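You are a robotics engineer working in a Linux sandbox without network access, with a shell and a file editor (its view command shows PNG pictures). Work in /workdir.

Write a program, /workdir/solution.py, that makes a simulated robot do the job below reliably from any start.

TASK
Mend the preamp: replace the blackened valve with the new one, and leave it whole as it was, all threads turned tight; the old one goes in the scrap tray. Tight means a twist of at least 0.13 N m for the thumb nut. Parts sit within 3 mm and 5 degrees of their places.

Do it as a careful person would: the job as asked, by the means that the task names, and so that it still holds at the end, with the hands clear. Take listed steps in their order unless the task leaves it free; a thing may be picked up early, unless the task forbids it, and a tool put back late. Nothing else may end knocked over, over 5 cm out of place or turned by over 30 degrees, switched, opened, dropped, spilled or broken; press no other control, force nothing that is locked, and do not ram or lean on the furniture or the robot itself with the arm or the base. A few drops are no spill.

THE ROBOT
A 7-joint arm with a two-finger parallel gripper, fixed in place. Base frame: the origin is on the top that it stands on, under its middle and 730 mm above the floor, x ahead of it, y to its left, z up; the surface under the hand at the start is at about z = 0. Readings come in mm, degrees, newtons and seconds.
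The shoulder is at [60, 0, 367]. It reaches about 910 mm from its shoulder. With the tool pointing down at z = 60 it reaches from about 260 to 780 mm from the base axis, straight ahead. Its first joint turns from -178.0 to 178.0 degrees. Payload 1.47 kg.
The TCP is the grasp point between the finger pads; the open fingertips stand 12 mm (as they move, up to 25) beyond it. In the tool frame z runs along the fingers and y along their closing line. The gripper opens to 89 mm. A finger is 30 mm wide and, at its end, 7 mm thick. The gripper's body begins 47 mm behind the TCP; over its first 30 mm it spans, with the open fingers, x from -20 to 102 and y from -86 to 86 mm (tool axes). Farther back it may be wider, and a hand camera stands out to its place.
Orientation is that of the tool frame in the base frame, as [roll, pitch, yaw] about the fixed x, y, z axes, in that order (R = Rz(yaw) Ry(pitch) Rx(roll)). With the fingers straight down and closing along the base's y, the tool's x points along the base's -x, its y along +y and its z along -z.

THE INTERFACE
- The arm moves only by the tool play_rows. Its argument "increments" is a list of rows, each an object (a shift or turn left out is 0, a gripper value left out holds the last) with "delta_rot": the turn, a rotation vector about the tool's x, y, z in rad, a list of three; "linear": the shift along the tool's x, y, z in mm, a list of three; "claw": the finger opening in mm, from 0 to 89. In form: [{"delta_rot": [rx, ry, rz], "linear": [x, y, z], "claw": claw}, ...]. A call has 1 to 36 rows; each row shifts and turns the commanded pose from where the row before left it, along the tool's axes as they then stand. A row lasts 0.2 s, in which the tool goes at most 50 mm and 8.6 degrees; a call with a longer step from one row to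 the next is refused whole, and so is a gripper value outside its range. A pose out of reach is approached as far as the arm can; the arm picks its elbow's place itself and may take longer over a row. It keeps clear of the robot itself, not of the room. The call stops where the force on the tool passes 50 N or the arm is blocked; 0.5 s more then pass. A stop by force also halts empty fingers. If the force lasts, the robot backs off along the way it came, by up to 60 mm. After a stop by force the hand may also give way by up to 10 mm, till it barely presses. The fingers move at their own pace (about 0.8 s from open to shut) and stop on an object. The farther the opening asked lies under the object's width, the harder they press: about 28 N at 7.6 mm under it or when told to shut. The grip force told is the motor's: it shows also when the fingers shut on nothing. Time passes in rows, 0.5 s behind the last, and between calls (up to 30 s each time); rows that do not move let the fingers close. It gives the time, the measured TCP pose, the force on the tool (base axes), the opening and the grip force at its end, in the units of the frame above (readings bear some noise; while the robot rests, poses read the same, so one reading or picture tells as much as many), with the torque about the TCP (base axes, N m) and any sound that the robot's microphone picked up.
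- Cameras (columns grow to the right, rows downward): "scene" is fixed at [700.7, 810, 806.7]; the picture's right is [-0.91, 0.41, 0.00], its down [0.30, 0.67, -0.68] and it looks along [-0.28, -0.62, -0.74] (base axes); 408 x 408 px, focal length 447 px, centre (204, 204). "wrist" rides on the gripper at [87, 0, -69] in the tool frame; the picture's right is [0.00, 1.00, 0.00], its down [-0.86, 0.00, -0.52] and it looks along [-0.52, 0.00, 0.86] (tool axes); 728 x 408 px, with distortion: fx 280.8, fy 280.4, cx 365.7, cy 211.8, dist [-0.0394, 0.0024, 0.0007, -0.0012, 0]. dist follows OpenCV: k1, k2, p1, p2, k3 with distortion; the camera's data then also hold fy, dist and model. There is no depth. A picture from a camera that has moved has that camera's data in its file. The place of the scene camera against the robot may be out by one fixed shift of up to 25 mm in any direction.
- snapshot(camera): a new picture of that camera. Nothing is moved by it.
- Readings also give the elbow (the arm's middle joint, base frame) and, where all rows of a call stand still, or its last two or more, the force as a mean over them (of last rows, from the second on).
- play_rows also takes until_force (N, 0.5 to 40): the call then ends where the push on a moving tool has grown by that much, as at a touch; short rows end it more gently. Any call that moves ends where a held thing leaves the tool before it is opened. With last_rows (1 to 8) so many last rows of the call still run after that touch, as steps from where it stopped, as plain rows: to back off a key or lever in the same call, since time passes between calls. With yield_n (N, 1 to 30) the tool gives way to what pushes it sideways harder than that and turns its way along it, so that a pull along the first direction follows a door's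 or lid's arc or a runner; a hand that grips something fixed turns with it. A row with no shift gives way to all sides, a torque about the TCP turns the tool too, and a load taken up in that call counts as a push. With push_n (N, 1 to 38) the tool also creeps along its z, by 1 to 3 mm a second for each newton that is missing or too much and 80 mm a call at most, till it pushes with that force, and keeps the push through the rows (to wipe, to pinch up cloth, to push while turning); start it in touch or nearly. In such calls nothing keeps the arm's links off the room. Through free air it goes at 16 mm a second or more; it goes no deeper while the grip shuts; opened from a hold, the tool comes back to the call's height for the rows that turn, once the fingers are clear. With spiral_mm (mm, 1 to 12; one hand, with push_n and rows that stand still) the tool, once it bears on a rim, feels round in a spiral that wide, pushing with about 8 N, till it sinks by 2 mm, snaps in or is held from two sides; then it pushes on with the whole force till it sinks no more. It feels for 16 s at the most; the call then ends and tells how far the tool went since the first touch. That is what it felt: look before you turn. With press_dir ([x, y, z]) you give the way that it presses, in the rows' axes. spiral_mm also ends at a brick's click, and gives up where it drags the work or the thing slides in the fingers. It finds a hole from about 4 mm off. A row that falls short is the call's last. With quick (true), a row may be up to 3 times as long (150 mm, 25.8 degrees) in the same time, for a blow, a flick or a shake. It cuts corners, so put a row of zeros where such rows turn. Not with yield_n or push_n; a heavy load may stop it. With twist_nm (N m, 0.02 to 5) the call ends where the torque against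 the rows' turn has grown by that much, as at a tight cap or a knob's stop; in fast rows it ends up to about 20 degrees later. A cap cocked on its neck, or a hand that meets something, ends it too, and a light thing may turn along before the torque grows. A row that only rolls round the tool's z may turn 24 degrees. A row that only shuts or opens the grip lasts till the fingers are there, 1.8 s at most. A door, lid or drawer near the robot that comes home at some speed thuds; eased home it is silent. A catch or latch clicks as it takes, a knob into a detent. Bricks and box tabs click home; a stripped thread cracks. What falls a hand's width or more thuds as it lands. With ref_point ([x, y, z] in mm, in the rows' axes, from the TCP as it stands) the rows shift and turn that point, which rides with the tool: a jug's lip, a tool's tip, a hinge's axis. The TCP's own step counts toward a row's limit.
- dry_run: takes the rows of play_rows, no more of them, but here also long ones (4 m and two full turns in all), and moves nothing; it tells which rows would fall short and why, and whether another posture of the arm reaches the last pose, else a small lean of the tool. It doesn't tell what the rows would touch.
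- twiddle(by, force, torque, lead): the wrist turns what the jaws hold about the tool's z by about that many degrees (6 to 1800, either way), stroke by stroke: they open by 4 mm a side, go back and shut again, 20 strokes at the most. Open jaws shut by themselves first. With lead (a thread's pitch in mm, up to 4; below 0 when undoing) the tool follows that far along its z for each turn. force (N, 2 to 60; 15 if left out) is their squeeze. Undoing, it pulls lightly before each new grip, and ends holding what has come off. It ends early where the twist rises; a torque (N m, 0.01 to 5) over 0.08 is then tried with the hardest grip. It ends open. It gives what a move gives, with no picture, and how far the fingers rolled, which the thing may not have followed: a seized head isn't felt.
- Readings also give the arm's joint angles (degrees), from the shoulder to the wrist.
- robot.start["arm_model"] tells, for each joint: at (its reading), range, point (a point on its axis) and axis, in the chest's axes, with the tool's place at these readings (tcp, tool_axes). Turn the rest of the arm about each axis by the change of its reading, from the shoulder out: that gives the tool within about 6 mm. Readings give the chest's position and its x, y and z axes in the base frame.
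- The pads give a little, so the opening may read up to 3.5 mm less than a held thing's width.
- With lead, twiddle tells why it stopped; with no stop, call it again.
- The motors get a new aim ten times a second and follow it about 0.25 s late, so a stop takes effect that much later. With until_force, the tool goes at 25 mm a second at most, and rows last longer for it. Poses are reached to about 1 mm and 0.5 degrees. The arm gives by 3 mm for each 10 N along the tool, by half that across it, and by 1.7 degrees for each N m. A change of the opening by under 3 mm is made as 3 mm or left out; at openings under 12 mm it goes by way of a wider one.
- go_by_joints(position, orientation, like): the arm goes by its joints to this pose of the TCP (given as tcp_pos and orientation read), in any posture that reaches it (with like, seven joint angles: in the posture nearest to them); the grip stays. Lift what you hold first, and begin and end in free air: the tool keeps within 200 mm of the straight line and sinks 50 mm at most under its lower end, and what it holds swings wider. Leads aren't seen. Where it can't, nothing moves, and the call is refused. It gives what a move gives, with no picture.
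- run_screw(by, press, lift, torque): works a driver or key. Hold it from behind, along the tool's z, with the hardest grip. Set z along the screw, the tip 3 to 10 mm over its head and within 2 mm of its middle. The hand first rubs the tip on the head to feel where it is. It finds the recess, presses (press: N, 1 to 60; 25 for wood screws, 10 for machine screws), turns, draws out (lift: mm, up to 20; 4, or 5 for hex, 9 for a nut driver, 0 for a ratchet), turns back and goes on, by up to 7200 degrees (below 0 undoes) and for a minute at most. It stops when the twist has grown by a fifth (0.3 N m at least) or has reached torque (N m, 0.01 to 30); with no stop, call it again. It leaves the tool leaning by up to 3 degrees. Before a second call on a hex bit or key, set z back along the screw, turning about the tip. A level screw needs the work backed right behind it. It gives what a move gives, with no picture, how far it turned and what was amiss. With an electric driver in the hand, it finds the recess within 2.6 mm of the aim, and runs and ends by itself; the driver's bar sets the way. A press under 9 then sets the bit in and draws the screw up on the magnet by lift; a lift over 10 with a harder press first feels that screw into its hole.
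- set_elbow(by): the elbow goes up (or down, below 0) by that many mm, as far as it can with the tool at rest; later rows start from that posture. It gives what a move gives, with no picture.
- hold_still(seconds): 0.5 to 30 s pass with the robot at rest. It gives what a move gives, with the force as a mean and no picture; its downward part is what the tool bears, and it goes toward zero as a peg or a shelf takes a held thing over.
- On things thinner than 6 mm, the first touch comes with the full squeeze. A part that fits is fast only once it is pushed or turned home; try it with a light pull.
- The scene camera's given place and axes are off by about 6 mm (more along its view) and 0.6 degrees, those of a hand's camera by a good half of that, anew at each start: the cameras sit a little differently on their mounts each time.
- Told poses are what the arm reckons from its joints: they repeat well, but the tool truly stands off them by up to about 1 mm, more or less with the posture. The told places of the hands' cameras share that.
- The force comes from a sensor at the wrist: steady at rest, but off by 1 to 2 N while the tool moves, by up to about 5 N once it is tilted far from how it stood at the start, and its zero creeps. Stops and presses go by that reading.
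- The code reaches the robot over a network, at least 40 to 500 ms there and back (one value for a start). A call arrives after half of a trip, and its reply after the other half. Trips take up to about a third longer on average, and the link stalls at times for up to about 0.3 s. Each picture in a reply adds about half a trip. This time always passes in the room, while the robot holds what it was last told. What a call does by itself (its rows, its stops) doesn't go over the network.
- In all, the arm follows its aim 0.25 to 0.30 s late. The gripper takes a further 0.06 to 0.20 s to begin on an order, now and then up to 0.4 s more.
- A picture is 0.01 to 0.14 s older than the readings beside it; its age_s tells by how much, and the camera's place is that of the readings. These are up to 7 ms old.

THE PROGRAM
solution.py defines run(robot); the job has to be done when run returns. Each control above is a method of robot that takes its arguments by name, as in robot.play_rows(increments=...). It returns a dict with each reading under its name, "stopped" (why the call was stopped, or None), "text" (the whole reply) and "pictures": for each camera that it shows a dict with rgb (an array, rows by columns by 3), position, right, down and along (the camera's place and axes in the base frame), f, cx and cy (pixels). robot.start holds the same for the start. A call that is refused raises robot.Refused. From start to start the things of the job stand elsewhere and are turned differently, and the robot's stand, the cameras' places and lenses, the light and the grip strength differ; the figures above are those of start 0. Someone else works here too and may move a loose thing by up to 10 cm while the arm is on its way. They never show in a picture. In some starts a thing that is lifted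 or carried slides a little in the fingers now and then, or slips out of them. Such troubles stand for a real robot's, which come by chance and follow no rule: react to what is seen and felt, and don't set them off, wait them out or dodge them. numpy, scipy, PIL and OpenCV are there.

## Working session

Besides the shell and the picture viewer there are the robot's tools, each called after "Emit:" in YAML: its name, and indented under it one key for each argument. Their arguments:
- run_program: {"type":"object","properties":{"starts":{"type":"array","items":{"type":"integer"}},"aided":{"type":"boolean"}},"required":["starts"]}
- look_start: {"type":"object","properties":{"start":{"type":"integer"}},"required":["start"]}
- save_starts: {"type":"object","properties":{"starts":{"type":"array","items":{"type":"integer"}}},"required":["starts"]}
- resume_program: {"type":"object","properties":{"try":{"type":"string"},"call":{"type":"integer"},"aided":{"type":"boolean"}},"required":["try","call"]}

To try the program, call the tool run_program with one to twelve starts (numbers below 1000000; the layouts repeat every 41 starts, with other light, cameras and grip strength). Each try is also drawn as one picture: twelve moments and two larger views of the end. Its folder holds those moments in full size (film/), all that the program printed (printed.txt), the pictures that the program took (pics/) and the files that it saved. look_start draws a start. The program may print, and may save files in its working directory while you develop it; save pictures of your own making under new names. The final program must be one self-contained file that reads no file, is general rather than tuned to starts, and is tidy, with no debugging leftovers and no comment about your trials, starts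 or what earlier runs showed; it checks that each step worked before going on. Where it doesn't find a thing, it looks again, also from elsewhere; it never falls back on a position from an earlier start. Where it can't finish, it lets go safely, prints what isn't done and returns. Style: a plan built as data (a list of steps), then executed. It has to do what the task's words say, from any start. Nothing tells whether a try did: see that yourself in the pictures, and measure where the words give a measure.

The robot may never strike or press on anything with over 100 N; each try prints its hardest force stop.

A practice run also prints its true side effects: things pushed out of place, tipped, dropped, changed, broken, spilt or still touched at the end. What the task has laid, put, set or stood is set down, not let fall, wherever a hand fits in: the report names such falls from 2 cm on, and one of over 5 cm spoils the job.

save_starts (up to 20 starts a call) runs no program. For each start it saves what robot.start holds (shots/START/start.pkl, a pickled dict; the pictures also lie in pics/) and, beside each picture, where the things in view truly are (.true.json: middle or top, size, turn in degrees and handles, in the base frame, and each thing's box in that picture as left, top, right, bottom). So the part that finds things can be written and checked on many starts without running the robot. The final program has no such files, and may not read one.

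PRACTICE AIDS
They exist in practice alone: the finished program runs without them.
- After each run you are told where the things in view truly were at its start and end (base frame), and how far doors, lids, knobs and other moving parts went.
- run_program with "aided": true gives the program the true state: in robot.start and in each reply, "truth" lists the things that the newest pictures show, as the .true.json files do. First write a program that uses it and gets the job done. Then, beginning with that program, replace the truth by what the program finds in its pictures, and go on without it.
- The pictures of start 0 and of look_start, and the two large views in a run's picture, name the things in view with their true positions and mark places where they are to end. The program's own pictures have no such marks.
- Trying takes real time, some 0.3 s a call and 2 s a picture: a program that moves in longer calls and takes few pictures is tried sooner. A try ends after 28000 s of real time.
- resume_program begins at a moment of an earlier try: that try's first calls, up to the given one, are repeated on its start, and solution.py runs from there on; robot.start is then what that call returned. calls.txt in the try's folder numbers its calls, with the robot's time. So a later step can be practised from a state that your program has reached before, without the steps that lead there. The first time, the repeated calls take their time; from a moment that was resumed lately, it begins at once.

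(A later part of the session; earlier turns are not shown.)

```bash
cd /workdir && cat src/40_job.py
```

```text
# -------------------------------------------------------------------- the job

NUT_GRIP, GUARD_GRIP, VALVE_GRIP = 27.5, 15.5, 54.0  # the TCP's height over each part's origin
TIGHT = 0.22  # N m
UPRIGHT_REACH = 715.0


class Job(Handler):
    """The steps of the job.  Each can be called again after it has failed."""

    drawn = 0 * UP

    def calibrate(self):
        """Fit the hand camera's place on its mount to four views of the preamp."""
        arm, bench, preamp = self.arm, self.bench, self.bench.preamp
        centre, first = preamp.pose.p * (1, 1, 0), (135, 155, 115)[len(self.shunned) % 3]
        self.travel(Pose(centre + UP * 240, downward(self.chain.bearing(centre) + first)), claw=50)
        views = [self.look()]
        for height in (180, 180, 240):
            arm.roll(90)
            arm.go(Pose(centre + UP * height, arm.aim.R))
            views.append(self.look())
        around, fits = np.arange(-150, 151, 6), []
        misses = sorted(product((0, 5, -5), (0, 5, -5), (0, 3, -3), (0, 7, -7, 14, -14)),
                        key=lambda miss: np.linalg.norm(vec(*miss) * (1, 1, 1.5, 0.5)))
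        for view in views:
            if bench.spot(preamp, Sight([view], bench.wood), grid(around, around, 0) + centre):
                guesses = [preamp.pose @ flat_pose((x, y), yaw, z) for x, y, yaw, z in misses]
                fits.append((view, *best_fit([view], preamp.model, guesses, OFF_BENCH)))
        if not fits:
            preamp.missed = True
            raise Failed("the preamp isn't where it was")
        best = max(match for *_, match in fits)
        clear, poses, _ = zip(*(entry for entry in fits if entry[2] > best - 0.13))
        pose, _ = fit(clear, preamp.model, flat_pose(poses[0].p, poses[0].yaw), spans=(2, 3, 2, 2), singly=poses)
        preamp.pose, match = fit(views, preamp.model, pose, spans=(3, 2, 2, 1.5, 1.5), singly=[pose] * len(views))
        if match <= 0.7:
            arm.mount[:] = 0
            raise Failed("the pictures of the preamp don't agree")

    # Bringing the preamp within reach

    def slide_preamp(self, shift):
        """Slide the preamp over the bench by its guard, bearing some of its weight so that it doesn't dig in."""
        arm, bench = self.arm, self.bench
        grips = grips_from_above(GUARD_GRIP, (0, 180))
        ends = [(bench.home(bench.guard) @ grip).shifted(shift) for _, grip in grips]
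        grip = self.approach(bench.guard, grips, self.rate(ends, bench.guard.opening, but=[bench.preamp]))
        if grip is None:
            raise Failed("the guard is out of reach")
        self.close_on(bench.guard, grip)
        self.go(grip.raised(3.5))
        arrived = not self.touch(grip.raised(3.5).shifted(shift), force=30, step=3)
        slid = (arm.pose.p - grip.p) * (1, 1, 0)
        bench.preamp.pose, self.drawn = bench.preamp.pose.shifted(slid), self.drawn + slid
        self.go(grip.shifted(slid))
        arm.grip(bench.guard.opening)
        self.go(arm.aim.raised(HOVER))
        self.confirm(bench.preamp, self.look())
        if not arrived:
            raise Failed("the preamp doesn't slide as it should")

    def draw_near(self):
        """Slide the preamp toward the robot if the hand can't stand upright over both nuts."""
        bench = self.bench
        studs = np.array([bench.home(nut).p for nut in bench.nuts])
        if self.chain.radius(studs).max() < UPRIGHT_REACH:
            return
        shifts = np.vstack([circle(length, 0, 24) for length in range(10, 130, 8)])
        beyond = np.maximum(self.chain.radius(studs + shifts[:, None]).max(1) - (UPRIGHT_REACH - 12), 0)
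        chassis = bench.preamp.pose(Model().box(-98, 98, -37, 73, 10, 10).skin(12))
        room = np.min([bench.distance(chassis + share * shifts[:, None], but=[bench.preamp]).min(1)
                       for share in (0.5, 1)], 0)
        costs = beyond / 4 + np.linalg.norm(shifts, axis=1) / 30 + 8 * np.maximum(1 - room / 25, 0) ** 2
        self.slide_preamp(shifts[costs.argmin()])

    def slide_back(self):
        if np.linalg.norm(self.drawn) > 10:
            self.slide_preamp(-self.drawn)

    # Thumb nuts

    def stroke(self, nut):
        """The two ends of the widest clear turn of the hand over a nut, as azimuths from its bearing."""
        centre = self.bench.home(nut).p + UP * NUT_GRIP
        offsets = np.arange(-150, 151, 15)
        poses = [Pose(centre, downward(self.chain.bearing(centre) + offset)) for offset in offsets]
        clear = (self.clearance(poses, nut.opening, but=[self.bench.preamp]) > 12) & (self.chain.solve(poses)[1] > 0.05)
        labels, _ = ndimage.label(clear)
        widest = offsets[labels == 1 + np.bincount(labels, minlength=2)[1:].argmax()]
        if len(widest) < 4:
            raise Failed(f"there is no room to turn the {nut.name}")
        return widest[0], widest[-1]

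    def nut_grip(self, nut, offset):
        """The grip on a nut on its stud, in its home, with the hand at an azimuth from its bearing."""
        home = self.bench.home(nut)
        angle = self.chain.bearing(home.p) + offset - home.yaw
        return Pose(UP * (NUT_GRIP + nut.undone * PITCH / 360), downward(angle))

    def straddle(self, nut):
        """Bring the open jaws round a nut on its stud; return the ends of their stroke."""
        grip = self.approach(nut, [(0, self.nut_grip(nut, np.mean(self.stroke(nut))))])
        if grip is None:
            raise Failed(f"the {nut.name} is out of reach")
        self.come_down(nut, grip)
        return self.stroke(nut)

    def roll_to(self, nut, offset):
        """Roll the open jaws round a nut to an azimuth from its bearing."""
        aim = self.arm.aim
        self.arm.roll(wrap(azimuth(aim.R[:, 0]) - self.chain.bearing(aim.p)) - offset)
        self.arm.settle(self.bench.home(nut) @ self.nut_grip(nut, offset))

    def unscrew(self, nut):
        """Undo a nut and lift it off its stud."""
        arm = self.arm
        first, last = self.straddle(nut)
        span = last - first
        for _ in range(int(1.6 * THREAD / span)):
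            self.roll_to(nut, first)
            self.shut_on(nut)
            rise = min(span, THREAD - nut.undone)
            if not arm.roll(-span, -rise * PITCH / 360):
                raise Failed(f"the {nut.name} won't turn")
            nut.undone += rise
            if nut.undone > THREAD - 50:
                seat, before = arm.aim, arm.force[2]
                arm.go(seat.raised(4), step=2, rest=2)
                if arm.force[2] > before - 4:
                    self.hold(nut, arm.pose @ Pose(vec(0, 0, NUT_GRIP), turn("x", 180)))
                    self.go(seat.raised(8), step=2)
                    self.go(seat.raised(30), step=10)
                    return
                arm.go(seat)
            arm.grip(nut.opening)
        raise Failed(f"the {nut.name} doesn't come off")

    def remove_nut(self, nut):
        if nut.fitted:
            self.unscrew(nut)
        self.put_aside()

    def screw_down(self, nut):
        """Run a nut down its thread and turn it tight; tell whether it had taken the thread."""
        arm = self.arm
        first, last = self.straddle(nut)
        span = last - first
        for _ in range(int(1.6 * THREAD / span)):
            self.roll_to(nut, last)
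            self.shut_on(nut)
            if nut.undone > THREAD - 700:
                arm.go(arm.aim.raised(-1.2))
            drop = min(span, nut.undone)
            snug = not arm.roll(span, drop * PITCH / 360, twist_nm=0.1)
            arm.grip(nut.opening)
            if snug:
                break
            nut.undone -= drop
        else:
            return False
        self.roll_to(nut, (first + last) / 2)
        if not any(arm.twiddle(40, TIGHT) for _ in range(3)):
            raise Failed(f"the {nut.name} doesn't get tight")
        arm.grip(nut.opening)
        arm.go(arm.aim.raised(HOVER))
        return True

    def turn_over(self, nut):
        """Tip a loose nut twice the same way, by the fingers' corner: onto its edge, and onto its other face."""
        grips = [(0, grip @ Pose(vec(8, 0, 0))) for _, grip in grips_from_above(NUT_GRIP, AROUND + 180)]
        for choice, posture, next_grip in ((grips, NUT_ON_EDGE, grips[0][1]), (grips[:1], NUT_FLAT, None)):
            self.inspect(nut)
            if not self.pick_up(nut, choice):
                raise Failed(f"the {nut.name} lies out of reach")
            self.set_on_bench(downward(0, 64), posture, next_grip)

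    def fit_nut(self, nut):
        bench = self.bench
        if not nut.fitted:
            self.fetch(nut, grips_from_above(NUT_GRIP, AROUND))
            bearing = self.chain.bearing(bench.home(nut).p)
            across = sorted(wrap(bench.preamp.pose.yaw + vec(90, -90) - bearing), key=abs)
            self.line_up(nut, STUD_TOP - GUARD_TOP, bearing + np.clip(across, *self.stroke(nut)))
            self.sink(nut, STUD_TOP - GUARD_TOP, 3.5)
            nut.undone = THREAD
            self.let_go(nut)
        if not self.screw_down(nut):
            self.lift_out(nut, grips_from_above(NUT_GRIP, AROUND), 14, 6)
            self.put_aside()
            self.turn_over(nut)
            raise Failed(f"the {nut.name} took no thread that way up")
        nut.undone = np.clip(self.height_over_home(nut) * 360 / PITCH, 0, THREAD)
        if nut.undone > THREAD / 2:
            self.unscrew(nut)
            raise Failed(f"the {nut.name} bound before it was down")

    # Taking parts out of the preamp and seating them in it

    def lift_out(self, part, grips, height, force):
        """Grip a fitted part and draw it straight up."""
        grip = self.approach(part, grips)
        if grip is None:
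            raise Failed(f"the {part.name} is out of reach")
        self.close_on(part, grip)
        home = self.bench.home(part)
        if self.arm.touch(grip.raised(height), force) and not self.arm.lost:
            self.arm.go(grip)
            raise Failed(f"the {part.name} is stuck")
        self.hold(part, home.raised(height))
        self.check_held()
        self.go(grip.raised(height + 25))

    def seating_costs(self, part, grips, floor):
        """What it costs to seat a part with each of some grips on it, for which its origin is this high."""
        poses = [self.bench.home(part) @ grip.raised(-floor) for _, grip in grips]
        return self.rate(poses, part.opening, but=[self.bench.preamp])

    def fitting(self, part, height=0.0):
        """The tool pose that has the held part at a height over its home."""
        return self.bench.home(part).raised(height) @ self.bench.grasp.inv()

    def line_up(self, part, rim, azimuths=()):
        """Bring the held part just over the rim of its home; a round one with the hand at one of some azimuths.

        It is first set on the rim a little aside: the height felt there lets a picture tell just how it is held.
        """
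        arm, bench = self.arm, self.bench
        spins = [azimuth(self.fitting(part).R[:, 0]) - angle for angle in azimuths] or [0]
        grasps = [bench.grasp @ flat_pose(0 * UP, spin) for spin in spins]
        costs = self.rate([bench.home(part) @ grasp.inv() for grasp in grasps], part.opening, but=[bench.preamp])
        if np.isinf(costs.min()):
            raise Failed(f"the place of the {part.name} is out of reach")
        bench.grasp = grasps[(costs + 0.2 * np.arange(len(costs))).argmin()]
        for _ in range(3):
            before = bench.preamp.pose
            self.travel(self.fitting(part, rim + 25))
            view = self.look()
            self.check_grasp(view)
            self.confirm(bench.preamp, view)
            if np.linalg.norm(bench.preamp.pose.p - before.p) < 12:
                break
        other_side = np.inf
        for offset in (3.5, -4.5) if part is bench.guard else (2.2, -3):
            aside = self.fitting(part, rim).shifted(offset * arm.aim.R[:, 1])
            self.go(aside.raised(10), step=5)
            if self.touch(aside.raised(-9)):
                depth = aside.p[2] - arm.pose.p[2]
                if depth < 3.4 or abs(depth - other_side) < 1:  # It can't have gone in from both sides.
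                    self.check_grasp(self.look(), bench.home(part).p[2] + rim)
                    self.go(arm.aim.raised(3))
                    return
                other_side = depth
            self.go(aside.raised(10), step=5)
        raise Failed(f"the {part.name} meets no rim")

    def sink(self, part, rim, enough):
        """Lower a part that is lined up till it has sunk enough below the rim, lifting it for each new try."""
        arm, bench = self.arm, self.bench
        threaded, idle = part in bench.nuts, arm.force[2]
        for attempt, miss in enumerate([*np.zeros((3, 3)), *circle(0.7, 0, 5), *circle(1.4, 0, 6)]):
            goal = self.fitting(part, rim).shifted(miss)
            arm.settle(goal.raised(3))
            self.touch(goal.raised(-enough - 7), force=4)
            if 0.5 < goal.p[2] - arm.pose.p[2] < enough:
                self.touch(goal.raised(-enough - 7), force=8)
            if threaded and attempt and goal.p[2] - arm.pose.p[2] < 2:
                arm.press(8, spiral_mm=3)
                self.check_held()
            sunk = goal.p[2] - arm.pose.p[2]
            if sunk > enough:
                return
            view = self.look()
            if sunk < 0.5:
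                self.check_grasp(view, bench.home(part).p[2] + rim)
            if attempt:
                self.confirm(bench.preamp, view)
            self.go(arm.aim.raised(3 + max(sunk, 0)))
            if threaded and arm.force[2] < idle - 4.5:  # It has caught its thread after all.
                return self.go(arm.aim.raised(-3))
        raise Failed(f"the {part.name} doesn't go into its place")

    def let_go(self, part):
        """Leave the held part fitted."""
        self.release()
        self.bench.set_fitted(part, True)

    def height_over_home(self, part):
        """How far a fitted part stands over its home, as seen from where the hand is."""
        view = self.look()
        self.confirm(self.bench.preamp, view)
        home = self.bench.home(part)
        pose, match = best_fit([view], part.model, [home.raised(z) for z in (0, 2.5, 5)], AT_HOME)
        if match < 0.5:
            raise Failed(f"the {part.name} is not to be seen in its place")
        return pose.p[2] - home.p[2]

    # The guard

    def remove_guard(self):
        if self.bench.guard.fitted:
            self.lift_out(self.bench.guard, grips_from_above(GUARD_GRIP, (0, 180)), 16, 12)
        self.put_aside()

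    def fit_guard(self):
        guard = self.bench.guard
        if not guard.fitted:
            grips = grips_from_above(GUARD_HEIGHT + GUARD_GRIP, (0, 180))
            self.fetch(guard, grips, self.seating_costs(guard, grips, GUARD_HEIGHT))
            self.line_up(guard, GUARD_RIM)
            self.sink(guard, GUARD_RIM, GUARD_RIM - 2)
            self.let_go(guard)

    # The valves

    def tell_valves_apart(self):
        """See which of the two fitted valves is the blackened one, from as many sides as that takes."""
        bench = self.bench
        sockets = [Pose(vec(SOCKET * side, 0, SOCKET_TOP)) for side in (-1, 1)]
        for angle in (-90, 90, -45, 135):
            self.travel(bench.preamp.place @ Pose(UP * 160 - 30 * heading(angle), downward(angle)), claw=80)
            view = self.look()
            self.confirm(bench.preamp, view)
            signs = np.subtract(*(soundness(view, bench.preamp.pose @ socket) for socket in sockets))
            if abs(np.sign(signs).sum()) == 2 and np.abs(signs).min() > 0.08:
                bench.old.home = bench.new.home = sockets[int(signs[0] > 0)]
                return
        raise Failed("the two valves look alike")

    def pull_old_valve(self):
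        if self.bench.old.fitted:
            self.lift_out(self.bench.old, grips_from_above(VALVE_GRIP, (0, 180, 20, 160, -20, 200)), 22, 30)

    def scrap_old_valve(self):
        """Lay the old valve in the tray, as flat as the hand can, and see that it lies there."""
        bench, old = self.bench, self.bench.old
        if old not in bench.parts:
            return
        if bench.held is not old:
            self.seize(old)
        self.inspect(bench.tray)
        tray = bench.tray.pose
        turns = [downward(tray.yaw + angle, lean) for angle in AROUND for lean in range(0, 66, 5)]
        poses = [self.resting(tray.p, axes, TRAY_FLOOR) for axes in turns]
        across, _, slope = np.array([(pose @ bench.grasp).R[:, 2] @ tray.R for pose in poses]).T
        costs = self.rate(poses, old.opening, way=UP * HOVER) + 3 * slope ** 2 + 2 * across ** 2
        if np.isinf(costs.min()):
            raise Failed("the scrap tray is out of reach")
        goal = poses[costs.argmin()]
        self.travel(goal.raised(HOVER))
        self.set_down(goal)
        bench.note_scrapped(self.inspect(bench.tray))
        if old in bench.parts:
            raise Failed("the blackened valve doesn't lie in the tray")

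    def stand_up(self, valve):
        """Stand a valve on its pins, so that it can be gripped from above."""
        self.inspect(valve)
        if valve.posture is not STANDING:
            self.fetch(valve, low_grips(valve, (42,), 180 + vec(0, 10, -10, 20, -20, 30, -30), (55, 60, 51), (0,)))
            self.check_grasp(self.look())
            self.put_aside()

    def find_stripe(self, valve):
        """The azimuth of a standing valve's stripe, from a view that faces it."""
        centre = valve.pose.p * (1, 1, 0) + UP * (PIN + VALVE_GRIP + HOVER)
        bearing, offset = self.chain.bearing(centre), 0.0
        for _ in range(7):
            self.travel(Pose(centre, downward(bearing + np.clip(offset, -155, 155))), claw=valve.opening)
            view = self.look()
            self.confirm(valve, view)
            if valve.posture is not STANDING:
                raise Failed(f"the {valve.name} has fallen over")
            centre = vec(*valve.pose.p[:2], centre[2])
            angle = stripe_angle(view, valve.pose)
            if angle is None:
                offset = wrap(offset + 75)
                continue
            stripe = valve.pose.yaw + angle - 90
            if abs(wrap(stripe - azimuth(view.camera.p - centre))) < 30:
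                return stripe
            offset = wrap(stripe - bearing)
        raise Failed(f"the stripe on the {valve.name} is not to be seen")

    def fit_new_valve(self):
        """Grip the standing valve with its stripe in the camera's sight, and put it in with that toward the mark."""
        bench, new = self.bench, self.bench.new
        self.stand_up(new)
        stripe = self.find_stripe(new)
        new.pose = stood = flat_pose(new.pose.p, stripe + 90, PIN)
        offsets = vec(40, -40, 50, -50, 60, -60)
        grips = grips_from_above(PIN + VALVE_GRIP, offsets - 90)
        self.fetch(new, grips, self.seating_costs(new, grips, PIN) + np.abs(offsets) / 20)
        view = self.look()
        self.check_grasp(view)
        angle = stripe_angle(view, view.tool @ bench.grasp)
        moved = np.linalg.norm(new.pose.p - stood.p) > 5
        if moved if angle is None else abs(angle) > 10:
            raise Failed("the new valve has been turned since its stripe was seen")
        if abs(angle or 0) > 2.5:
            bench.grasp = bench.grasp @ flat_pose(0 * UP, 0.6 * angle)
        for _ in range(3):
            self.line_up(new, PIN)
            self.sink(new, PIN, 0.7)
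            if self.push_home(new):
                return self.let_go(new)
            self.go(self.arm.aim.raised(PIN + 8), step=3)
        raise Failed("the new valve doesn't go home")

    def push_home(self, valve):
        """Push a valve whose pins are at their holes, turning it as they twist it; tell whether it snapped home."""
        arm, bench = self.arm, self.bench
        forces, idle = [14, 22, 30, 30], arm.moment[2]
        for _ in range(9):
            snapped, torque = arm.press(forces[0], yield_n=2)
            if snapped:
                return True
            self.check_held()
            pins, twist = (arm.pose @ bench.grasp)(-UP * PIN / 2), torque - idle
            sunk = PIN + self.fitting(valve).p[2] - arm.pose.p[2]
            if not (forces[0] - 10) / 8 < sunk < PIN + 8:
                break
            if abs(twist) > 0.07:
                spin = 1.5 * np.sign(twist) if sunk < 5 else np.clip(4 * twist, -1, 1)
                bench.grasp = bench.grasp @ flat_pose(0 * UP, -spin)
            if abs(twist) <= (0.07 if sunk < 5 else 0.12):
                forces.pop(0)
            if not forces:
                break
            self.go(self.fitting(valve).shifted(pins - bench.home(valve)(-UP * PIN / 2)))
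        return False

    # Ending and recovering

    def look_over(self):
        """See that the preamp is whole and that the old valve lies in the tray, and leave the hand clear."""
        if not self.bench.tray_is_filled(self.inspect(self.bench.tray)):
            raise Failed("the blackened valve doesn't lie in the tray")
        self.inspect(self.bench.preamp)
        self.go(self.chain.overhead(self.arm.aim, 330))

    def get_clear(self):
        """Get the hand away from whatever it is at."""
        arm = self.arm
        arm.aim = arm.pose
        if not self.bench.held and arm.gap < 70:
            arm.grip(max(arm.gap + 14, 30))
        if arm.aim.p[2] < CRUISE - HOVER:
            self.touch(arm.aim.backed(HOVER), force=15, step=5)

    def recover(self):
        """After a failure: take a fresh look, and set on the bench whatever is held or has fallen badly."""
        self.shunned.append(self.headed_for)
        self.get_clear()
        self.survey()
        self.put_aside()
        for part in self.bench.loose():
            astray = part.posture is NUT_ON_EDGE or part.width and part.place.p[2] > 0
            if astray and not self.bench.note_fallen_home(part):
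                self.seize(part)
                self.put_aside()

    def give_up(self):
        """Leave the hand empty and clear, lowering what it holds onto whatever is below if there is no better place."""
        with suppress(Failed):
            self.get_clear()
            self.put_aside()
        with suppress(Failed):
            if self.bench.held and self.touch(self.arm.aim.raised(15 - self.arm.aim.p[2]), step=5):
                self.release()
            self.go(self.chain.overhead(self.arm.aim, 330))


# ------------------------------------------------------------------- the plan

TRIES = 8


def make_plan(job):
    """The steps in their order: what each is called, what does it, and on what."""
    left, right = job.bench.nuts
    return [
        ("find the things on the bench", job.survey),
        ("calibrate the hand camera", job.calibrate),
        ("bring the preamp within reach", job.draw_near),
        ("take off the left thumb nut", job.remove_nut, left),
        ("take off the right thumb nut", job.remove_nut, right),
        ("take off the guard", job.remove_guard),
        ("tell which valve is blackened", job.tell_valves_apart),
        ("pull the blackened valve", job.pull_old_valve),
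        ("lay the blackened valve in the scrap tray", job.scrap_old_valve),
        ("fit the new valve", job.fit_new_valve),
        ("put the guard back", job.fit_guard),
        ("screw on the left thumb nut", job.fit_nut, left),
        ("screw on the right thumb nut", job.fit_nut, right),
        ("slide the preamp back", job.slide_back),
        ("look the work over", job.look_over),
    ]


def carry_out(job, name, action, *arguments):
    """Do a step, recovering and trying again if it fails; tell whether it worked."""
    for attempt in range(TRIES):
        try:
            if attempt:
                job.recover()
            action(*arguments)
            return True
        except Failed as trouble:
            print(f"Trying to {name}: {trouble}.")
    return False


def run(robot):
    job = Job(robot)
    plan = make_plan(job)
    for number, step in enumerate(plan):
        if not carry_out(job, *step):
            job.give_up()
            print("Not done: " + "; ".join(name for name, *_ in plan[number:]) + ".")
            return
    print("The preamp is mended.")
```

```bash
cd /workdir && cat src/16_bench.py; ls runs | tail -3; ls runs/$(ls runs | tail -1)
```

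```text
WIDE, NARROW = 16.0, 9.0  # how much wider than a part the jaws open, as a rule and in a tight place


@dataclass(eq=False)
class Part:
    """A thing of the job.  It is fitted at its home in the preamp, held, or loose at its pose."""
    name: str
    model: Model
    postures: list
    width: float = 0.0
    home: Pose = None
    fitted: bool = False
    pose: Pose = None
    posture: Posture = None
    undone: float = 0.0
    missed: bool = True
    spare_opening: float = WIDE

    @property
    def opening(self):
        """How far the jaws open for it."""
        return self.width + self.spare_opening

    @property
    def place(self):
        return self.posture.place(self.pose)

    def posture_at(self, tilt):
        """The posture into which it settles from a tilt."""
        return min(self.postures, key=lambda posture: abs(posture.offset.tilt - min(tilt, 180 - tilt)))

    def lay(self, pose):
        """Note that it lies on the bench under a pose."""
        self.posture = self.posture_at(pose.tilt)
        place = self.posture.place(pose)
        self.pose = flat_pose(place.p, place.yaw) @ self.posture.offset


class Bench:
    """What is known of the things on the bench and in the hand."""

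    def __init__(self):
        self.preamp = Part("preamp", None, [])
        self.tray = Part("scrap tray", tray_model(), [TRAY_FLAT])
        self.guard = Part("guard", guard_model(), [GUARD_FLAT], 44, Pose(UP * GUARD_TOP), True)
        self.nuts = [Part(f"{name} thumb nut", nut_model(), [NUT_FLAT, NUT_ON_EDGE], 19,
                          Pose(vec(x, 0, GUARD_TOP)), True) for name, x in (("left", -STUD), ("right", STUD))]
        self.old = Part("blackened valve", valve_model(50.2, 13.4), [LYING, STANDING], 27.6, None, True)
        self.new = Part("new valve", valve_model(46.0, 12.0), [LYING, STANDING], 27.6)
        self.parts = [self.preamp, self.tray, self.guard, *self.nuts, self.old, self.new]
        self.held = self.grasp = self.wood = self.ground = None
        self.set_fitted(self.guard, True)

    def set_fitted(self, part, fitted):
        """Note that a part is in the preamp or out of it, which changes the preamp's shape."""
        part.fitted, part.missed = fitted, False
        empty = [] if self.old.fitted or self.new.fitted else [np.sign(self.old.home.p[0])]
        nuts = [np.sign(nut.home.p[0]) for nut in self.nuts if nut.fitted]
        self.preamp.model = preamp_model(self.guard.fitted, nuts, empty)
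        self.preamp.postures = [preamp_posture(self.guard.fitted)]

    def home(self, part):
        """Where a part sits when it is fitted."""
        return flat_pose(self.preamp.pose(part.home.p), self.preamp.pose.yaw, self.preamp.pose(part.home.p)[2])

    def loose(self):
        return [part for part in self.parts if not part.fitted and part is not self.held]

    def note_scrapped(self, sight):
        """If the old valve is loose and something of its size is seen in the tray, count it as part of the tray."""
        if self.old in self.loose() and self.tray_is_filled(sight):
            self.parts.remove(self.old)
            self.tray.model = tray_model().box(-30, 30, -52, 52, 0, TRAY_FLOOR + 2 * BASE_RADIUS)

    def note_fallen_home(self, part):
        """Count a nut or the guard as fitted if it has fallen onto its studs; tell whether it has."""
        if part.posture in (GUARD_FLAT, NUT_FLAT):
            *aside, height = part.pose.p - self.home(part).p
            if np.linalg.norm(aside) < 3.5 and -4 < height < (3 if part is self.guard else 8):
                part.undone = np.clip(height * 360 / PITCH, 0, THREAD)
                self.set_fitted(part, True)
        return part.fitted

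    def tray_is_filled(self, sight):
        inside = grid(np.arange(-36, 37, 4), np.arange(-56, 57, 4), TRAY_FLOOR + BASE_RADIUS)
        red, seen = sight.each(("red",), self.tray.pose(inside))
        return (seen - red > 0.8).sum() > 0.12 * max(seen.sum(), len(inside))

    def things(self, but=()):
        return [(part.model, part.pose) for part in self.loose() if part.pose is not None and part not in but]

    def distance(self, points, but=()):
        """How far points lie from all obstacles but some parts."""
        return np.min([self.ground.distance(points)] +
                      [model.distance(pose.local(points)) for model, pose in self.things(but)], 0)

    def shows(self, part, pose, sight):
        """Whether a part at this pose would stand clear of the other things, and be in sight past them."""
        core = pose((part.model.skin(20) + part.model.middle) / 2)
        things = self.things([part, self.old] if part is self.tray else [part])
        if any((model.distance(other.local(core)) < 1).mean() > 0.25 for model, other in things):
            return False
        hidden = [[model.hides(other.local(view.camera.p), other.local(core), grow=1) for model, other in things]
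                  for view in sight.views]
        return not things or np.any(hidden, 1).mean(1).min() < 0.7

    def supports(self, part, spots):
        """Some spots on the bench; for a part that may have been dropped, also those on top of other things.

        The tray is left out, since the old valve in it would pass for a valve lying on top of it.
        """
        levels, dropped = [spots], part.width and part.pose and (part.missed or part.place.p[2] > 0)
        for model, pose in self.things([part, self.tray]) if dropped else []:
            x, y, _ = pose.local(spots).T
            levels += [spots[(x > low[0]) & (x < high[0]) & (y > low[1]) & (y < high[1])] + UP * pose(high)[2]
                       for low, high in model.boxes]
        return np.vstack(levels)

    def sightings(self, part, postures, sight, spots):
        """The postures and level frames that a part's colours suggest at some spots, the likeliest first."""
        found, spots = [], self.supports(part, spots)
        for posture in postures:
            for score, place in sight.search(posture.looks, spots, posture.turns):
                if score > 0.5 and self.shows(part, place @ posture.offset, sight):
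                    if part.pose:
                        score -= min(np.linalg.norm((part.pose.p - place.p)[:2]), 100) / 1000
                        if part in (self.guard, self.tray) and place.R[:, 0] @ part.pose.R[:, 0] < 0:
                            place = place @ flat_pose(0 * UP, 180)
                        if posture.turns == 1:
                            place = Pose(place.p, part.place.R)
                    found.append((score, posture, place))
        return [entry[1:] for entry in sorted(found, key=lambda entry: -entry[0])]

    def spot(self, part, sight, spots):
        """Look for a loose part, in its usual posture, at some spots by its colours; tell whether it is there."""
        for posture, place in self.sightings(part, part.postures[:1], sight, spots):
            part.pose, part.posture, part.missed = place @ posture.offset, posture, False
            return True
        return False

    def guesses(self, part, sight, spots):
        """How a loose part may lie, as posture, slack and poses: as it did, back on its home, or at other spots.

        A search of many spots, being from afar, leaves the posture of a part that isn't missed as it was.
        """
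        misses = [0 * UP, *circle(5, 0, 6)] if part.posture is STANDING else [0 * UP]
        yield part.posture, part.posture.slack, [part.place.shifted(miss) @ part.posture.offset for miss in misses]
        if part.home and np.linalg.norm((self.home(part).p - part.pose.p)[:2]) < 40:
            yield part.posture_at(0), NEAR_HOME, [self.home(part).raised(z) for z in (4, 8, 12, 0)]
        postures = part.postures if spots is None or part.missed or part is self.preamp else [part.posture]
        if spots is None:
            around = np.arange(-140, 141, 4)
            spots = grid(around, around, 0) + part.pose.p * (1, 1, 0)
        for posture, place in self.sightings(part, postures, sight, spots):
            yield posture, posture.slack, [place @ flat_pose((x, y), yaw) @ posture.offset
                                           for y, x, yaw in product((0, 3, -3), (0, 4, -4, 8, -8), posture.yaws)]

    def confirm(self, part, sight, spots=None):
        """Bring a loose part's pose up to date by its edges; tell whether it is near there, or at one of some spots."""
        best, found, enough = 0.55, None, 0.75 if part is self.preamp else 0.9
        for posture, slack, poses in self.guesses(part, sight, spots):
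            pose, match = best_fit(sight.views, part.model, poses, slack)
            for pitch in posture.repeats if slack is not NEAR_HOME else ():
                other = fit(sight.views, part.model, pose @ Pose(vec(pitch, 0, 0)), slack)
                pose, match = other if other[1] > match + 0.04 else (pose, match)
            match -= np.clip((np.linalg.norm((pose.p - part.pose.p)[:2]) - 110) / 1000, 0, 0.15)
            if match > best and (slack is NEAR_HOME or self.shows(part, pose, sight)):
                best, found = match, (pose, posture)
            if best > enough:
                break
            enough = 0.9 if part in self.nuts else 0.75
        if found:
            part.pose, part.posture, part.missed = *found, False
        return found is not None


063_start176
063_start177
063_start327
calls.txt
film
film.png
pics
printed.txt
solution.py
trace.txt
views.pkl
```

```bash
cd /workdir && cat src/30_hand.py
```

```text
# ------------------------------------------------------------------- handling

HOVER, CRUISE, WRIST_RADIUS = 45.0, 230.0, 50.0
AROUND = np.arange(0, 360, 15.0)

# Rounds of views over the bench: bearing from the mat's, radius, lean and height.
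SURVEYS = (((25, 420, 30, 390), (5, 570, 20, 390), (-15, 420, 30, 390), (5, 380, 5, 390)),
           ((-10, 640, 25, 330), (25, 640, 25, 330), (45, 430, 15, 390), (-35, 430, 15, 390)))


def grips_from_above(height, azimuths):
    return [(0.0, Pose(UP * height, downward(angle))) for angle in azimuths]


def low_grips(part, stations, azimuths, leans, rolls):
    """Grips, at some stations along a low part's x, with which the hand just clears the bench."""
    hands = np.vstack([hand_skin(gap) for gap in (part.width, part.opening)])
    grips = []
    for station, angle, lean, roll in product(stations, azimuths, leans, rolls):
        axes = turn("z", angle) @ turn("x", roll) @ downward(0, lean)
        pose = Pose(vec(station, 0, 0) - axes @ vec(-6 * np.sign(lean), 0, 15), axes)
        skew = 0 if part.posture is NUT_FLAT else wrap(2 * angle) / 2
        cost = (skew / 25) ** 2 + (roll / 12) ** 2 + ((station - stations[0]) / 35) ** 2 + abs(lean - leans[0]) / 60
        grips.append((cost, pose.raised(2.5 - pose(hands)[:, 2].min())))
    return grips


class Handler:
    """Looking, travelling, picking up and setting down."""

    def __init__(self, robot):
        self.arm, self.bench = Arm(robot), Bench()
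        self.chain = self.arm.chain
        self.headed_for, self.shunned = self.arm.aim, []
        self.bearing = self.mat_bearing(View(robot.start["pictures"]["scene"]))

    # Looking

    def look(self):
        view = self.arm.look()
        if self.bench.held:
            view.blinds.append((self.bench.held.model, view.tool @ self.bench.grasp))
        return view

    def mat_bearing(self, view):
        """The bearing of the cutting mat, round which the job lies; None if the view doesn't show it."""
        points = view.at_height(np.argwhere(green_pixels(view))[:, ::-1], 0.0)
        points = points[self.chain.radius(points) < 950]
        return self.chain.bearing(np.median(points, 0)) if len(points) > 1000 else None

    def view_from_above(self, bearing, radius, lean, height):
        pose = Pose(self.chain.foot + heading(bearing) * radius + UP * height, downward(bearing, lean))
        self.arm.swing(pose, self.chain.solve([pose])[0][0])
        return self.look()

    def survey(self):
        """Find all loose things and map the bench, from as many places as that takes."""
        arm, bench = self.arm, self.bench
        arm.go(self.chain.overhead(arm.aim, 330), claw=None if bench.held else 0)
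        start = self.chain.bearing(arm.aim.p)
        for offset in (0, -60, 60, -120, 120):
            if self.bearing is None:
                self.bearing = self.mat_bearing(self.view_from_above(np.clip(start + offset, -170, 170), 430, 30, 390))
        if self.bearing is None:
            raise Failed("the cutting mat is not to be seen")
        span = np.arange(-1000, 1000, 6)
        spots = grid(span, span, 0)
        spots = spots[(np.abs(self.chain.radius(spots) - 605) < 345) &
                      (unit(spots - self.chain.foot) @ heading(self.bearing + 5) > 0.25)]
        views, unseen = [], bench.loose()
        for places in SURVEYS:
            views += [self.view_from_above(self.bearing + offset, *place) for offset, *place in places]
            bench.wood = wood_hues(views)
            if bench.wood is None:
                continue
            sight = Sight(views, bench.wood)
            unseen = [part for part in unseen if not (part.pose and bench.confirm(part, sight, spots))]
            if bench.tray not in unseen:
                bench.note_scrapped(sight)
            if all([self.hunt(part, sight, spots) for part in bench.loose() if part.missed]):
                bench.ground = Ground(sight, bench.things(), bench.ground)
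                return
        self.bearing = None if bench.wood is None else self.bearing
        raise Failed("can't find the " + ", the ".join(part.name for part in bench.loose() if part.missed))

    def hunt(self, part, sight, spots):
        """Find a missing part by its colours; one that may have fallen, by close looks at its likely places."""
        bench, last = self.bench, (part.pose, part.posture)
        if not (part.width and bench.ground):
            return bench.spot(part, sight, spots)
        likely = [(place @ posture.offset, posture)
                  for posture, place in bench.sightings(part, part.postures, sight, spots)[:3]]
        for (part.pose, part.posture), sides in zip([last, *likely], (5, 2, 2, 2)):
            if self.look_around(part, sides):
                return True
        part.pose, part.posture = last
        return False

    def look_around(self, part, sides):
        """Look closely, from some sides, round the place where a part is thought to be; tell whether it is there."""
        centre = part.pose.p * (1, 1, 0) + UP * DECK
        poses = [Pose(centre, downward(self.chain.bearing(centre) + angle, lean)).backed(CRUISE - 20)
                 for angle, lean in ((0, 0), (90, 15), (-90, 15), (150, 0), (-150, 0), (0, 30), (180, 30))]
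        for index in np.flatnonzero(self.rate(poses, self.arm.gap, self.load(), way=0 * UP) < np.inf)[:sides]:
            self.travel(poses[index])
            if self.bench.confirm(part, Sight([self.look()], self.bench.wood)):
                return True
        return False

    def confirm(self, part, view):
        if not self.bench.confirm(part, Sight([view], self.bench.wood)):
            part.missed = True
            raise Failed(f"the {part.name} isn't where it was")

    def inspect(self, part):
        """Look down on a loose part, past whatever is held, bring its pose up to date and return the sight."""
        arm, bench = self.arm, self.bench
        skin = part.pose(part.model.skin(20))
        turns = list(product(np.arange(-150, 181, 30), (0, 25)))
        middle, facing = part.pose(part.model.middle), azimuth(arm.aim.R[:, 0])
        poses = [Pose(middle, downward(facing + angle, lean)).backed(CRUISE - 20) for angle, lean in turns]
        hidden = [sum(model.hides(other.local(pose(arm.camera.p)), other.local(skin)).mean()
                      for model, other in bench.things([part, bench.tray])) for pose in poses]
        costs = self.rate(poses, arm.gap, self.load(), way=0 * UP) + np.abs(turns) @ (0.002, 0.015) + 3 * vec(*hidden)
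        self.travel(poses[costs.argmin()])
        view = self.look()
        self.confirm(part, view)
        return Sight([view], bench.wood)

    def check_grasp(self, view, height=None):
        """Bring the held part's place in the jaws up to date, at the height that it is felt to have; it may slide."""
        bench, axes = self.bench, view.tool.R
        held, slides, slack = view.tool @ bench.grasp, (0, 4, -4, 8, -8), IN_JAWS
        if height is not None:
            held, slack = held.raised(height - held.p[2]), slack * (1, 1, 0.01, 1, 1, 1)
        pose, match = fit([view], bench.held.model, held, slack, axes=axes)
        if match < 0.85:
            shifts = sorted(product(slides, (0,), slides if height is None else (0,)), key=np.linalg.norm)[1:]
            slid = best_fit([view], bench.held.model, [held.shifted(axes @ shift) for shift in shifts], slack, axes)
            pose, match = slid if slid[1] > match + 0.1 else (pose, match)
        if match < 0.45:
            raise Failed(f"the {bench.held.name} doesn't sit well in the jaws")
        bench.grasp = view.tool.inv() @ pose

    def check_held(self):
        """Make sure that what should be in the jaws still is."""
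        part = self.bench.held
        if part and (self.arm.gap < part.width - 6 or self.arm.lost):
            part.lay(self.arm.pose @ self.bench.grasp)
            part.missed, self.bench.held = True, None
            raise Failed(f"the {part.name} slipped out of the jaws")

    # Travelling

    def clearance(self, poses, gap, load=None, but=()):
        """For each tool pose, how far the hand and its load (points in the tool frame) are from obstacles."""
        hand = hand_skin(gap)
        skin = hand if load is None else np.vstack([hand, load])
        points = np.array([pose(skin) for pose in poses])
        gaps = [self.bench.distance(points, but), 10 * points[:, :len(hand), 2]]
        rims = np.vstack([pose(model.rims) for model, pose in self.bench.things(but)] + [-1000 * UP])
        rims = np.array([pose.local(rims) for pose in poses])
        return np.hstack(gaps + [solid.distance(rims) for solid in hand_bulk(gap)]).min(1)

    def rate(self, poses, gap, load=None, but=(), way=None):
        """What it costs to come down to each tool pose: much near obstacles and limits, endless beyond them."""
        joints, ease = self.chain.solve(poses)
        costs, able = np.full(len(poses), np.inf), np.flatnonzero(ease > 0.08)
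        if len(able):
            near = [poses[i] for i in able]
            hover = [pose.backed(HOVER) if way is None else pose.shifted(way) for pose in near]
            high = [self.chain.overhead(pose, CRUISE) for pose in hover]
            between = [Pose((a.p + b.p) / 2, a.R) for a, b in zip(hover, high)]
            wrists = self.chain.wrists(near, joints[able])
            room = np.min([self.clearance(stage, gap, load, but) for stage in (near, hover, between, high)] +
                          [self.bench.distance(wrists) - WRIST_RADIUS, wrists[:, 2] - WRIST_RADIUS], 0)
            ease = np.min([ease[able], self.chain.solve(hover)[1], self.chain.solve(high)[1]], 0)
            cost = 3 * np.maximum(1 - room / 22, 0) ** 2 + 3 * np.maximum(1 - ease / 0.6, 0) ** 2
            cost += np.abs(joints[able] - self.arm.joints).max(1) / 1000
            for bad in self.shunned:
                cost += [2 * (np.linalg.norm(pose.p - bad.p) < 40 and np.linalg.norm(pose.R - bad.R) < 0.4)
                         for pose in hover]
            costs[able] = np.where((room > 2.4) & (ease > 0.08), cost, np.inf)
        return costs

    def load(self):
        return self.bench.grasp(self.bench.held.model.skin(15)) if self.bench.held else None

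    def travel(self, goal, claw=None):
        """Go to a pose by way of a height at which nothing is in the way."""
        arm, chain = self.arm, self.chain
        self.headed_for, gap = goal, max(arm.gap, claw or 0)
        for height in (CRUISE - 50, CRUISE, 310, 390):
            start, end = chain.overhead(arm.aim, height), chain.overhead(goal, height)
            first = chain.descend(start.p[None], start.R[None], arm.joints[None])[0][0]
            last = chain.solve([end])[0][0]
            places, axes, _ = chain.forward(np.linspace(first, last, 24))
            if self.clearance(list(map(Pose, places, axes)), gap, self.load()).min() > 30:
                break
        if start.p[2] > arm.aim.p[2]:
            self.go(start)
        try:
            arm.swing(end, last)
        finally:
            self.check_held()
        if claw and abs(claw - arm.gap) > 2:
            arm.grip(claw)
        if np.linalg.norm(goal.p - end.p) > 0 and self.touch(goal, force=10, step=5):
            raise Failed("the hand met something on its way down")

    def go(self, *goals, **options):
        try:
            self.arm.go(*goals, **options)
        finally:
            self.check_held()

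    def touch(self, goal, force=3.0, step=2.0):
        touched = self.arm.touch(goal, force, step)
        self.check_held()
        return touched

    # Picking up

    def approach(self, part, grips, also=0, limit=np.inf):
        """Hover over the best of some grips on a part, and return it; None if none of them will do.

        grips are (cost, tool pose) in the part's level frame, or in its home if it is fitted.
        The part is looked at from there, and followed if it isn't where it was.
        """
        bench = self.bench
        watched = bench.preamp if part.fitted else part

        def frame_now():
            return bench.home(part) if part.fitted else part.place

        for _ in range(4):
            before, posture = frame_now(), part.posture
            poses = [before @ grip for _, grip in grips]
            costs = np.array([cost for cost, _ in grips]) + self.rate(poses, part.opening, but=[watched]) + also
            if costs.min() >= limit:
                return None
            grip = grips[costs.argmin()][1]
            self.travel((before @ grip).backed(HOVER), claw=part.opening)
            self.confirm(watched, self.look())
            after = frame_now()
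            if part.posture is not posture:
                raise Failed(f"the {part.name} doesn't lie as it did")
            if np.linalg.norm(after.p - before.p) < 12 and abs(wrap(after.yaw - before.yaw)) < 10:
                return after @ grip
            if not part.fitted:
                self.inspect(part)
        raise Failed(f"the {part.name} keeps moving")

    def come_down(self, part, grip):
        """Go from a hover to the grip on a part."""
        self.go(grip.backed(HOVER - 12))
        if self.touch(grip, force=6, step=4):
            self.go(grip.backed(HOVER))
            raise Failed(f"the fingers met something at the {part.name}")

    def shut_on(self, part):
        self.arm.grip(0)
        askew = 4 * (part.posture in (LYING, NUT_ON_EDGE) and not part.fitted)
        if not -5 < self.arm.gap - part.width < 3.5 + askew:
            raise Failed(f"the jaws missed the {part.name}")

    def close_on(self, part, grip):
        self.come_down(part, grip)
        self.shut_on(part)

    def hold(self, part, pose):
        """Note that a part, which was at a pose, is now held, centred and squared by the jaws."""
        grasp = self.arm.pose.inv() @ pose
        axis = grasp.R[:, 2]
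        waist = grasp.p + axis * ((vec(0, 0, 15) - grasp.p) @ axis)
        square = frame(axis * (1, 0, 1), grasp.R[:, 0]) @ grasp.R.T
        self.bench.held = part
        self.bench.grasp = Pose(waist * (1, 0, 1) + square @ (grasp.p - waist), square @ grasp.R)
        self.bench.set_fitted(part, False)

    def pick_up(self, part, grips, also=0, limit=np.inf):
        """Pick up a loose part; tell whether any of the grips would do."""
        grip = self.approach(part, grips, also, limit)
        if grip is None:
            return False
        self.close_on(part, grip)
        self.hold(part, part.pose)
        self.go(grip.raised(10), step=5)
        self.go(grip.backed(HOVER))
        return True

    def seize(self, part):
        """Pick up a loose part in any way."""
        leans = (0, 18, -18, 35, -35, 50, 62)
        skews = [end + skew for end in (0, 180) for skew in range(-30, 31, 15)]
        if part.posture is NUT_FLAT:
            grips = [(cost + abs(aside) / 15, grip @ Pose(vec(aside, 0, 0)))
                     for cost, grip in low_grips(part, (0,), AROUND, leans, (0,)) for aside in (0, 9)
                     if not aside or grip.tilt > 179]
        elif part.posture is NUT_ON_EDGE:
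            grips = [(2 * cost, grip @ Pose(vec(8 * (grip.tilt > 179), 0, 0)))
                     for cost, grip in low_grips(part, (0,), skews, (62, 56, 50, 0), (0,))]
        elif part.posture is GUARD_FLAT:
            grips = low_grips(part, (0, 25, -25, 45, -45, 65, -65), (0, 180), leans, (0,))
        elif part.posture is STANDING:
            grips = [(abs(lean) / 40, Pose(UP * 48, downward(angle, lean)).backed(18))
                     for angle, lean in product(AROUND, leans[:5])]
        else:
            grips = low_grips(part, (42, 10), skews, leans, (0, 10, -10, 20, -20))
        costs, poses = vec(*(cost for cost, _ in grips)), [part.place @ grip for _, grip in grips]
        wide, narrow = ((costs + self.rate(poses, part.width + spare, but=[part])).min() for spare in (WIDE, NARROW))
        part.spare_opening = NARROW if narrow + 0.6 < wide else WIDE
        try:
            if not self.pick_up(part, grips):
                if part.posture in (LYING, NUT_FLAT, NUT_ON_EDGE):
                    self.draw_clear(part)
                raise Failed(f"the {part.name} lay out of reach")
        finally:
            part.spare_opening = WIDE

    def draw_clear(self, part):
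        """Pinch a nut where there is room, or a lying valve at its two ends, and move it a little into the open."""
        arm = self.arm
        middle, angles, part.spare_opening = vec(0, 0, 9), AROUND, WIDE
        if part.posture is LYING:
            middle, angles, part.spare_opening = vec(25, 0, 5), (90, -90), 89 - part.width
        grips = [(abs(aside) / 10, Pose(middle + aside * heading(angle), downward(angle, lean)).backed(19)
                  .raised(abs(lean) / 4)) for aside, angle, lean in product((0, 6, -6, 12), angles, (0, -8, -15, 15))]
        grip = self.approach(part, grips)
        if grip:
            ways = circle(45, 0, 12)
            skins = part.pose(part.model.skin(10)) + ways[:, None]
            self.come_down(part, grip)
            arm.grip(part.opening - 25)
            arm.touch(grip.shifted(ways[self.bench.distance(skins, but=[part]).min(1).argmax()]), force=5)
            part.pose = part.pose.shifted(arm.aim.p - grip.p)
            arm.grip(part.opening)
            arm.go(arm.aim.backed(HOVER))

    def fetch(self, part, grips, also=0):
        """Pick up a loose part by one of some grips; if it lies badly for all of them, first lay it elsewhere."""
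        costs = np.array([cost for cost, _ in grips]) + also
        if self.pick_up(part, grips, also, limit=costs.min() + 2):
            return
        self.seize(part)
        self.put_aside(grips[costs.argmin()][1])
        if not self.pick_up(part, grips, also):
            raise Failed(f"the {part.name} lies out of reach")

    # Setting down

    def resting(self, spot, axes, floor=0.0):
        """The tool pose with these axes at which the held part just rests on a floor, with its middle over a spot."""
        load = self.load() @ axes.T
        middle = (load.min(0) + load.max(0)) / 2
        return Pose(vec(spot[0] - middle[0], spot[1] - middle[1], floor - load[:, 2].min()), axes)

    def free_places(self, turns):
        """Costs and tool poses, each with one of these axes, that set the held part on bare bench, the best first."""
        bench, opening = self.bench, self.bench.held.opening
        span = np.arange(-900, 900, 18)
        spots = grid(span, span, 0)
        spots = spots[(bench.ground.room_at(spots) > 20) & (np.abs(self.chain.radius(spots) - 490) < 180)]
        fingers = grid((-15, 15), (-opening / 2 - 8, opening / 2 + 8), 20)
        ways = np.linspace(self.arm.aim.p * (1, 1, 0), spots, 24)
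        over_things = np.maximum(bench.distance(ways + UP * 5) < 12, 0.12).mean(0)
        carrying, places = over_things * np.linalg.norm(ways[-1] - ways[0], axis=1) / 120, []
        for axes in turns:
            over = self.resting(0 * UP, axes)
            feet = spots[:, None] + over(np.vstack([self.load()[::3], fingers])) * (1, 1, 0) + UP * 5
            room = np.minimum(bench.ground.room_at(feet), bench.distance(feet)).min(1)
            costs = 4 * np.maximum(1 - room / 40, 0) ** 2 + carrying
            if bench.new in bench.loose():
                costs += np.maximum(1 - np.linalg.norm(feet - bench.new.pose.p, axis=2).min(1) / 130, 0)
            places += [(cost, over.shifted(spot)) for cost, spot in zip(costs[room > 6], spots[room > 6])]
        return sorted(places, key=lambda entry: entry[0])

    def best_place(self, turns, posture, next_grip):
        """The free place that is easiest to set the held part on, and to take it from by a next grip."""
        part, places, best = self.bench.held, self.free_places(turns), (np.inf, None)
        for first in range(0, len(places), 200):
            costs, poses = zip(*places[first:first + 200])
            if costs[0] + 0.4 > best[0]:
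                break
            costs = costs + self.rate(poses, part.opening, self.load(), way=UP * HOVER)
            if next_grip:
                costs += self.rate([posture.place(pose @ self.bench.grasp) @ next_grip for pose in poses], part.opening)
            best = min(best, (costs.min(), poses[costs.argmin()]), key=lambda entry: entry[0])
        if np.isinf(best[0]):
            raise Failed(f"there is no room to set the {part.name} down")
        return best[1]

    def release(self):
        """Let go of the held part where it rests, and draw back from it."""
        arm, bench = self.arm, self.bench
        self.go(arm.aim.raised(0.5))
        part, bench.held = bench.held, None
        part.lay(arm.pose @ bench.grasp)
        arm.grip(part.opening)
        arm.go(arm.aim.backed(HOVER), step=15)

    def set_down(self, goal):
        """Lower the held part from above a tool pose till it rests, and let go of it."""
        if self.touch(goal.raised(9), force=5, step=5) or not self.touch(goal.raised(-9)):
            self.go(goal.raised(HOVER))
            raise Failed(f"the {self.bench.held.name} doesn't come to rest where it should")
        self.release()

    def put_aside(self, next_grip=None):
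        """Set whatever is held on the bare bench, if need be where a next grip on it is easy."""
        bench, part = self.bench, self.bench.held
        if not part:
            return
        posture, axes = part.postures[0], bench.grasp.R.T
        if part.posture is NUT_ON_EDGE:
            # Tipped by some 60 degrees from how it was gripped, it settles on its face.
            axes = downward(0, 0 if abs(bench.grasp.R[2, 2]) > 0.4 else 62)
        elif STANDING in part.postures:
            if -bench.grasp.R[2, 2] > np.cos(np.radians(45)):
                posture = STANDING
            else:
                axes = frame(vec(1, 0, 0), UP) @ frame(bench.grasp.R[:, 2], -UP).T
        self.set_on_bench(axes, posture, next_grip)

    def set_on_bench(self, axes, posture, next_grip):
        """Set the held part on a bare place, in a posture, with the tool's axes turned about the upright as suits."""
        bench, part = self.bench, self.bench.held
        goal = self.best_place([turn("z", angle) @ axes for angle in AROUND], posture, next_grip)
        self.travel(goal.raised(HOVER))
        harmless = (*BENCH, "shaded mat") + ("black",) * (part is bench.guard)
        like, seen = Sight([self.look()], bench.wood).each(harmless, goal(self.load()) * (1, 1, 0))
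        if (seen - like).sum() > 0.5 * seen.sum() + 3:
            raise Failed(f"the place for the {part.name} isn't free")
        self.set_down(goal)
```

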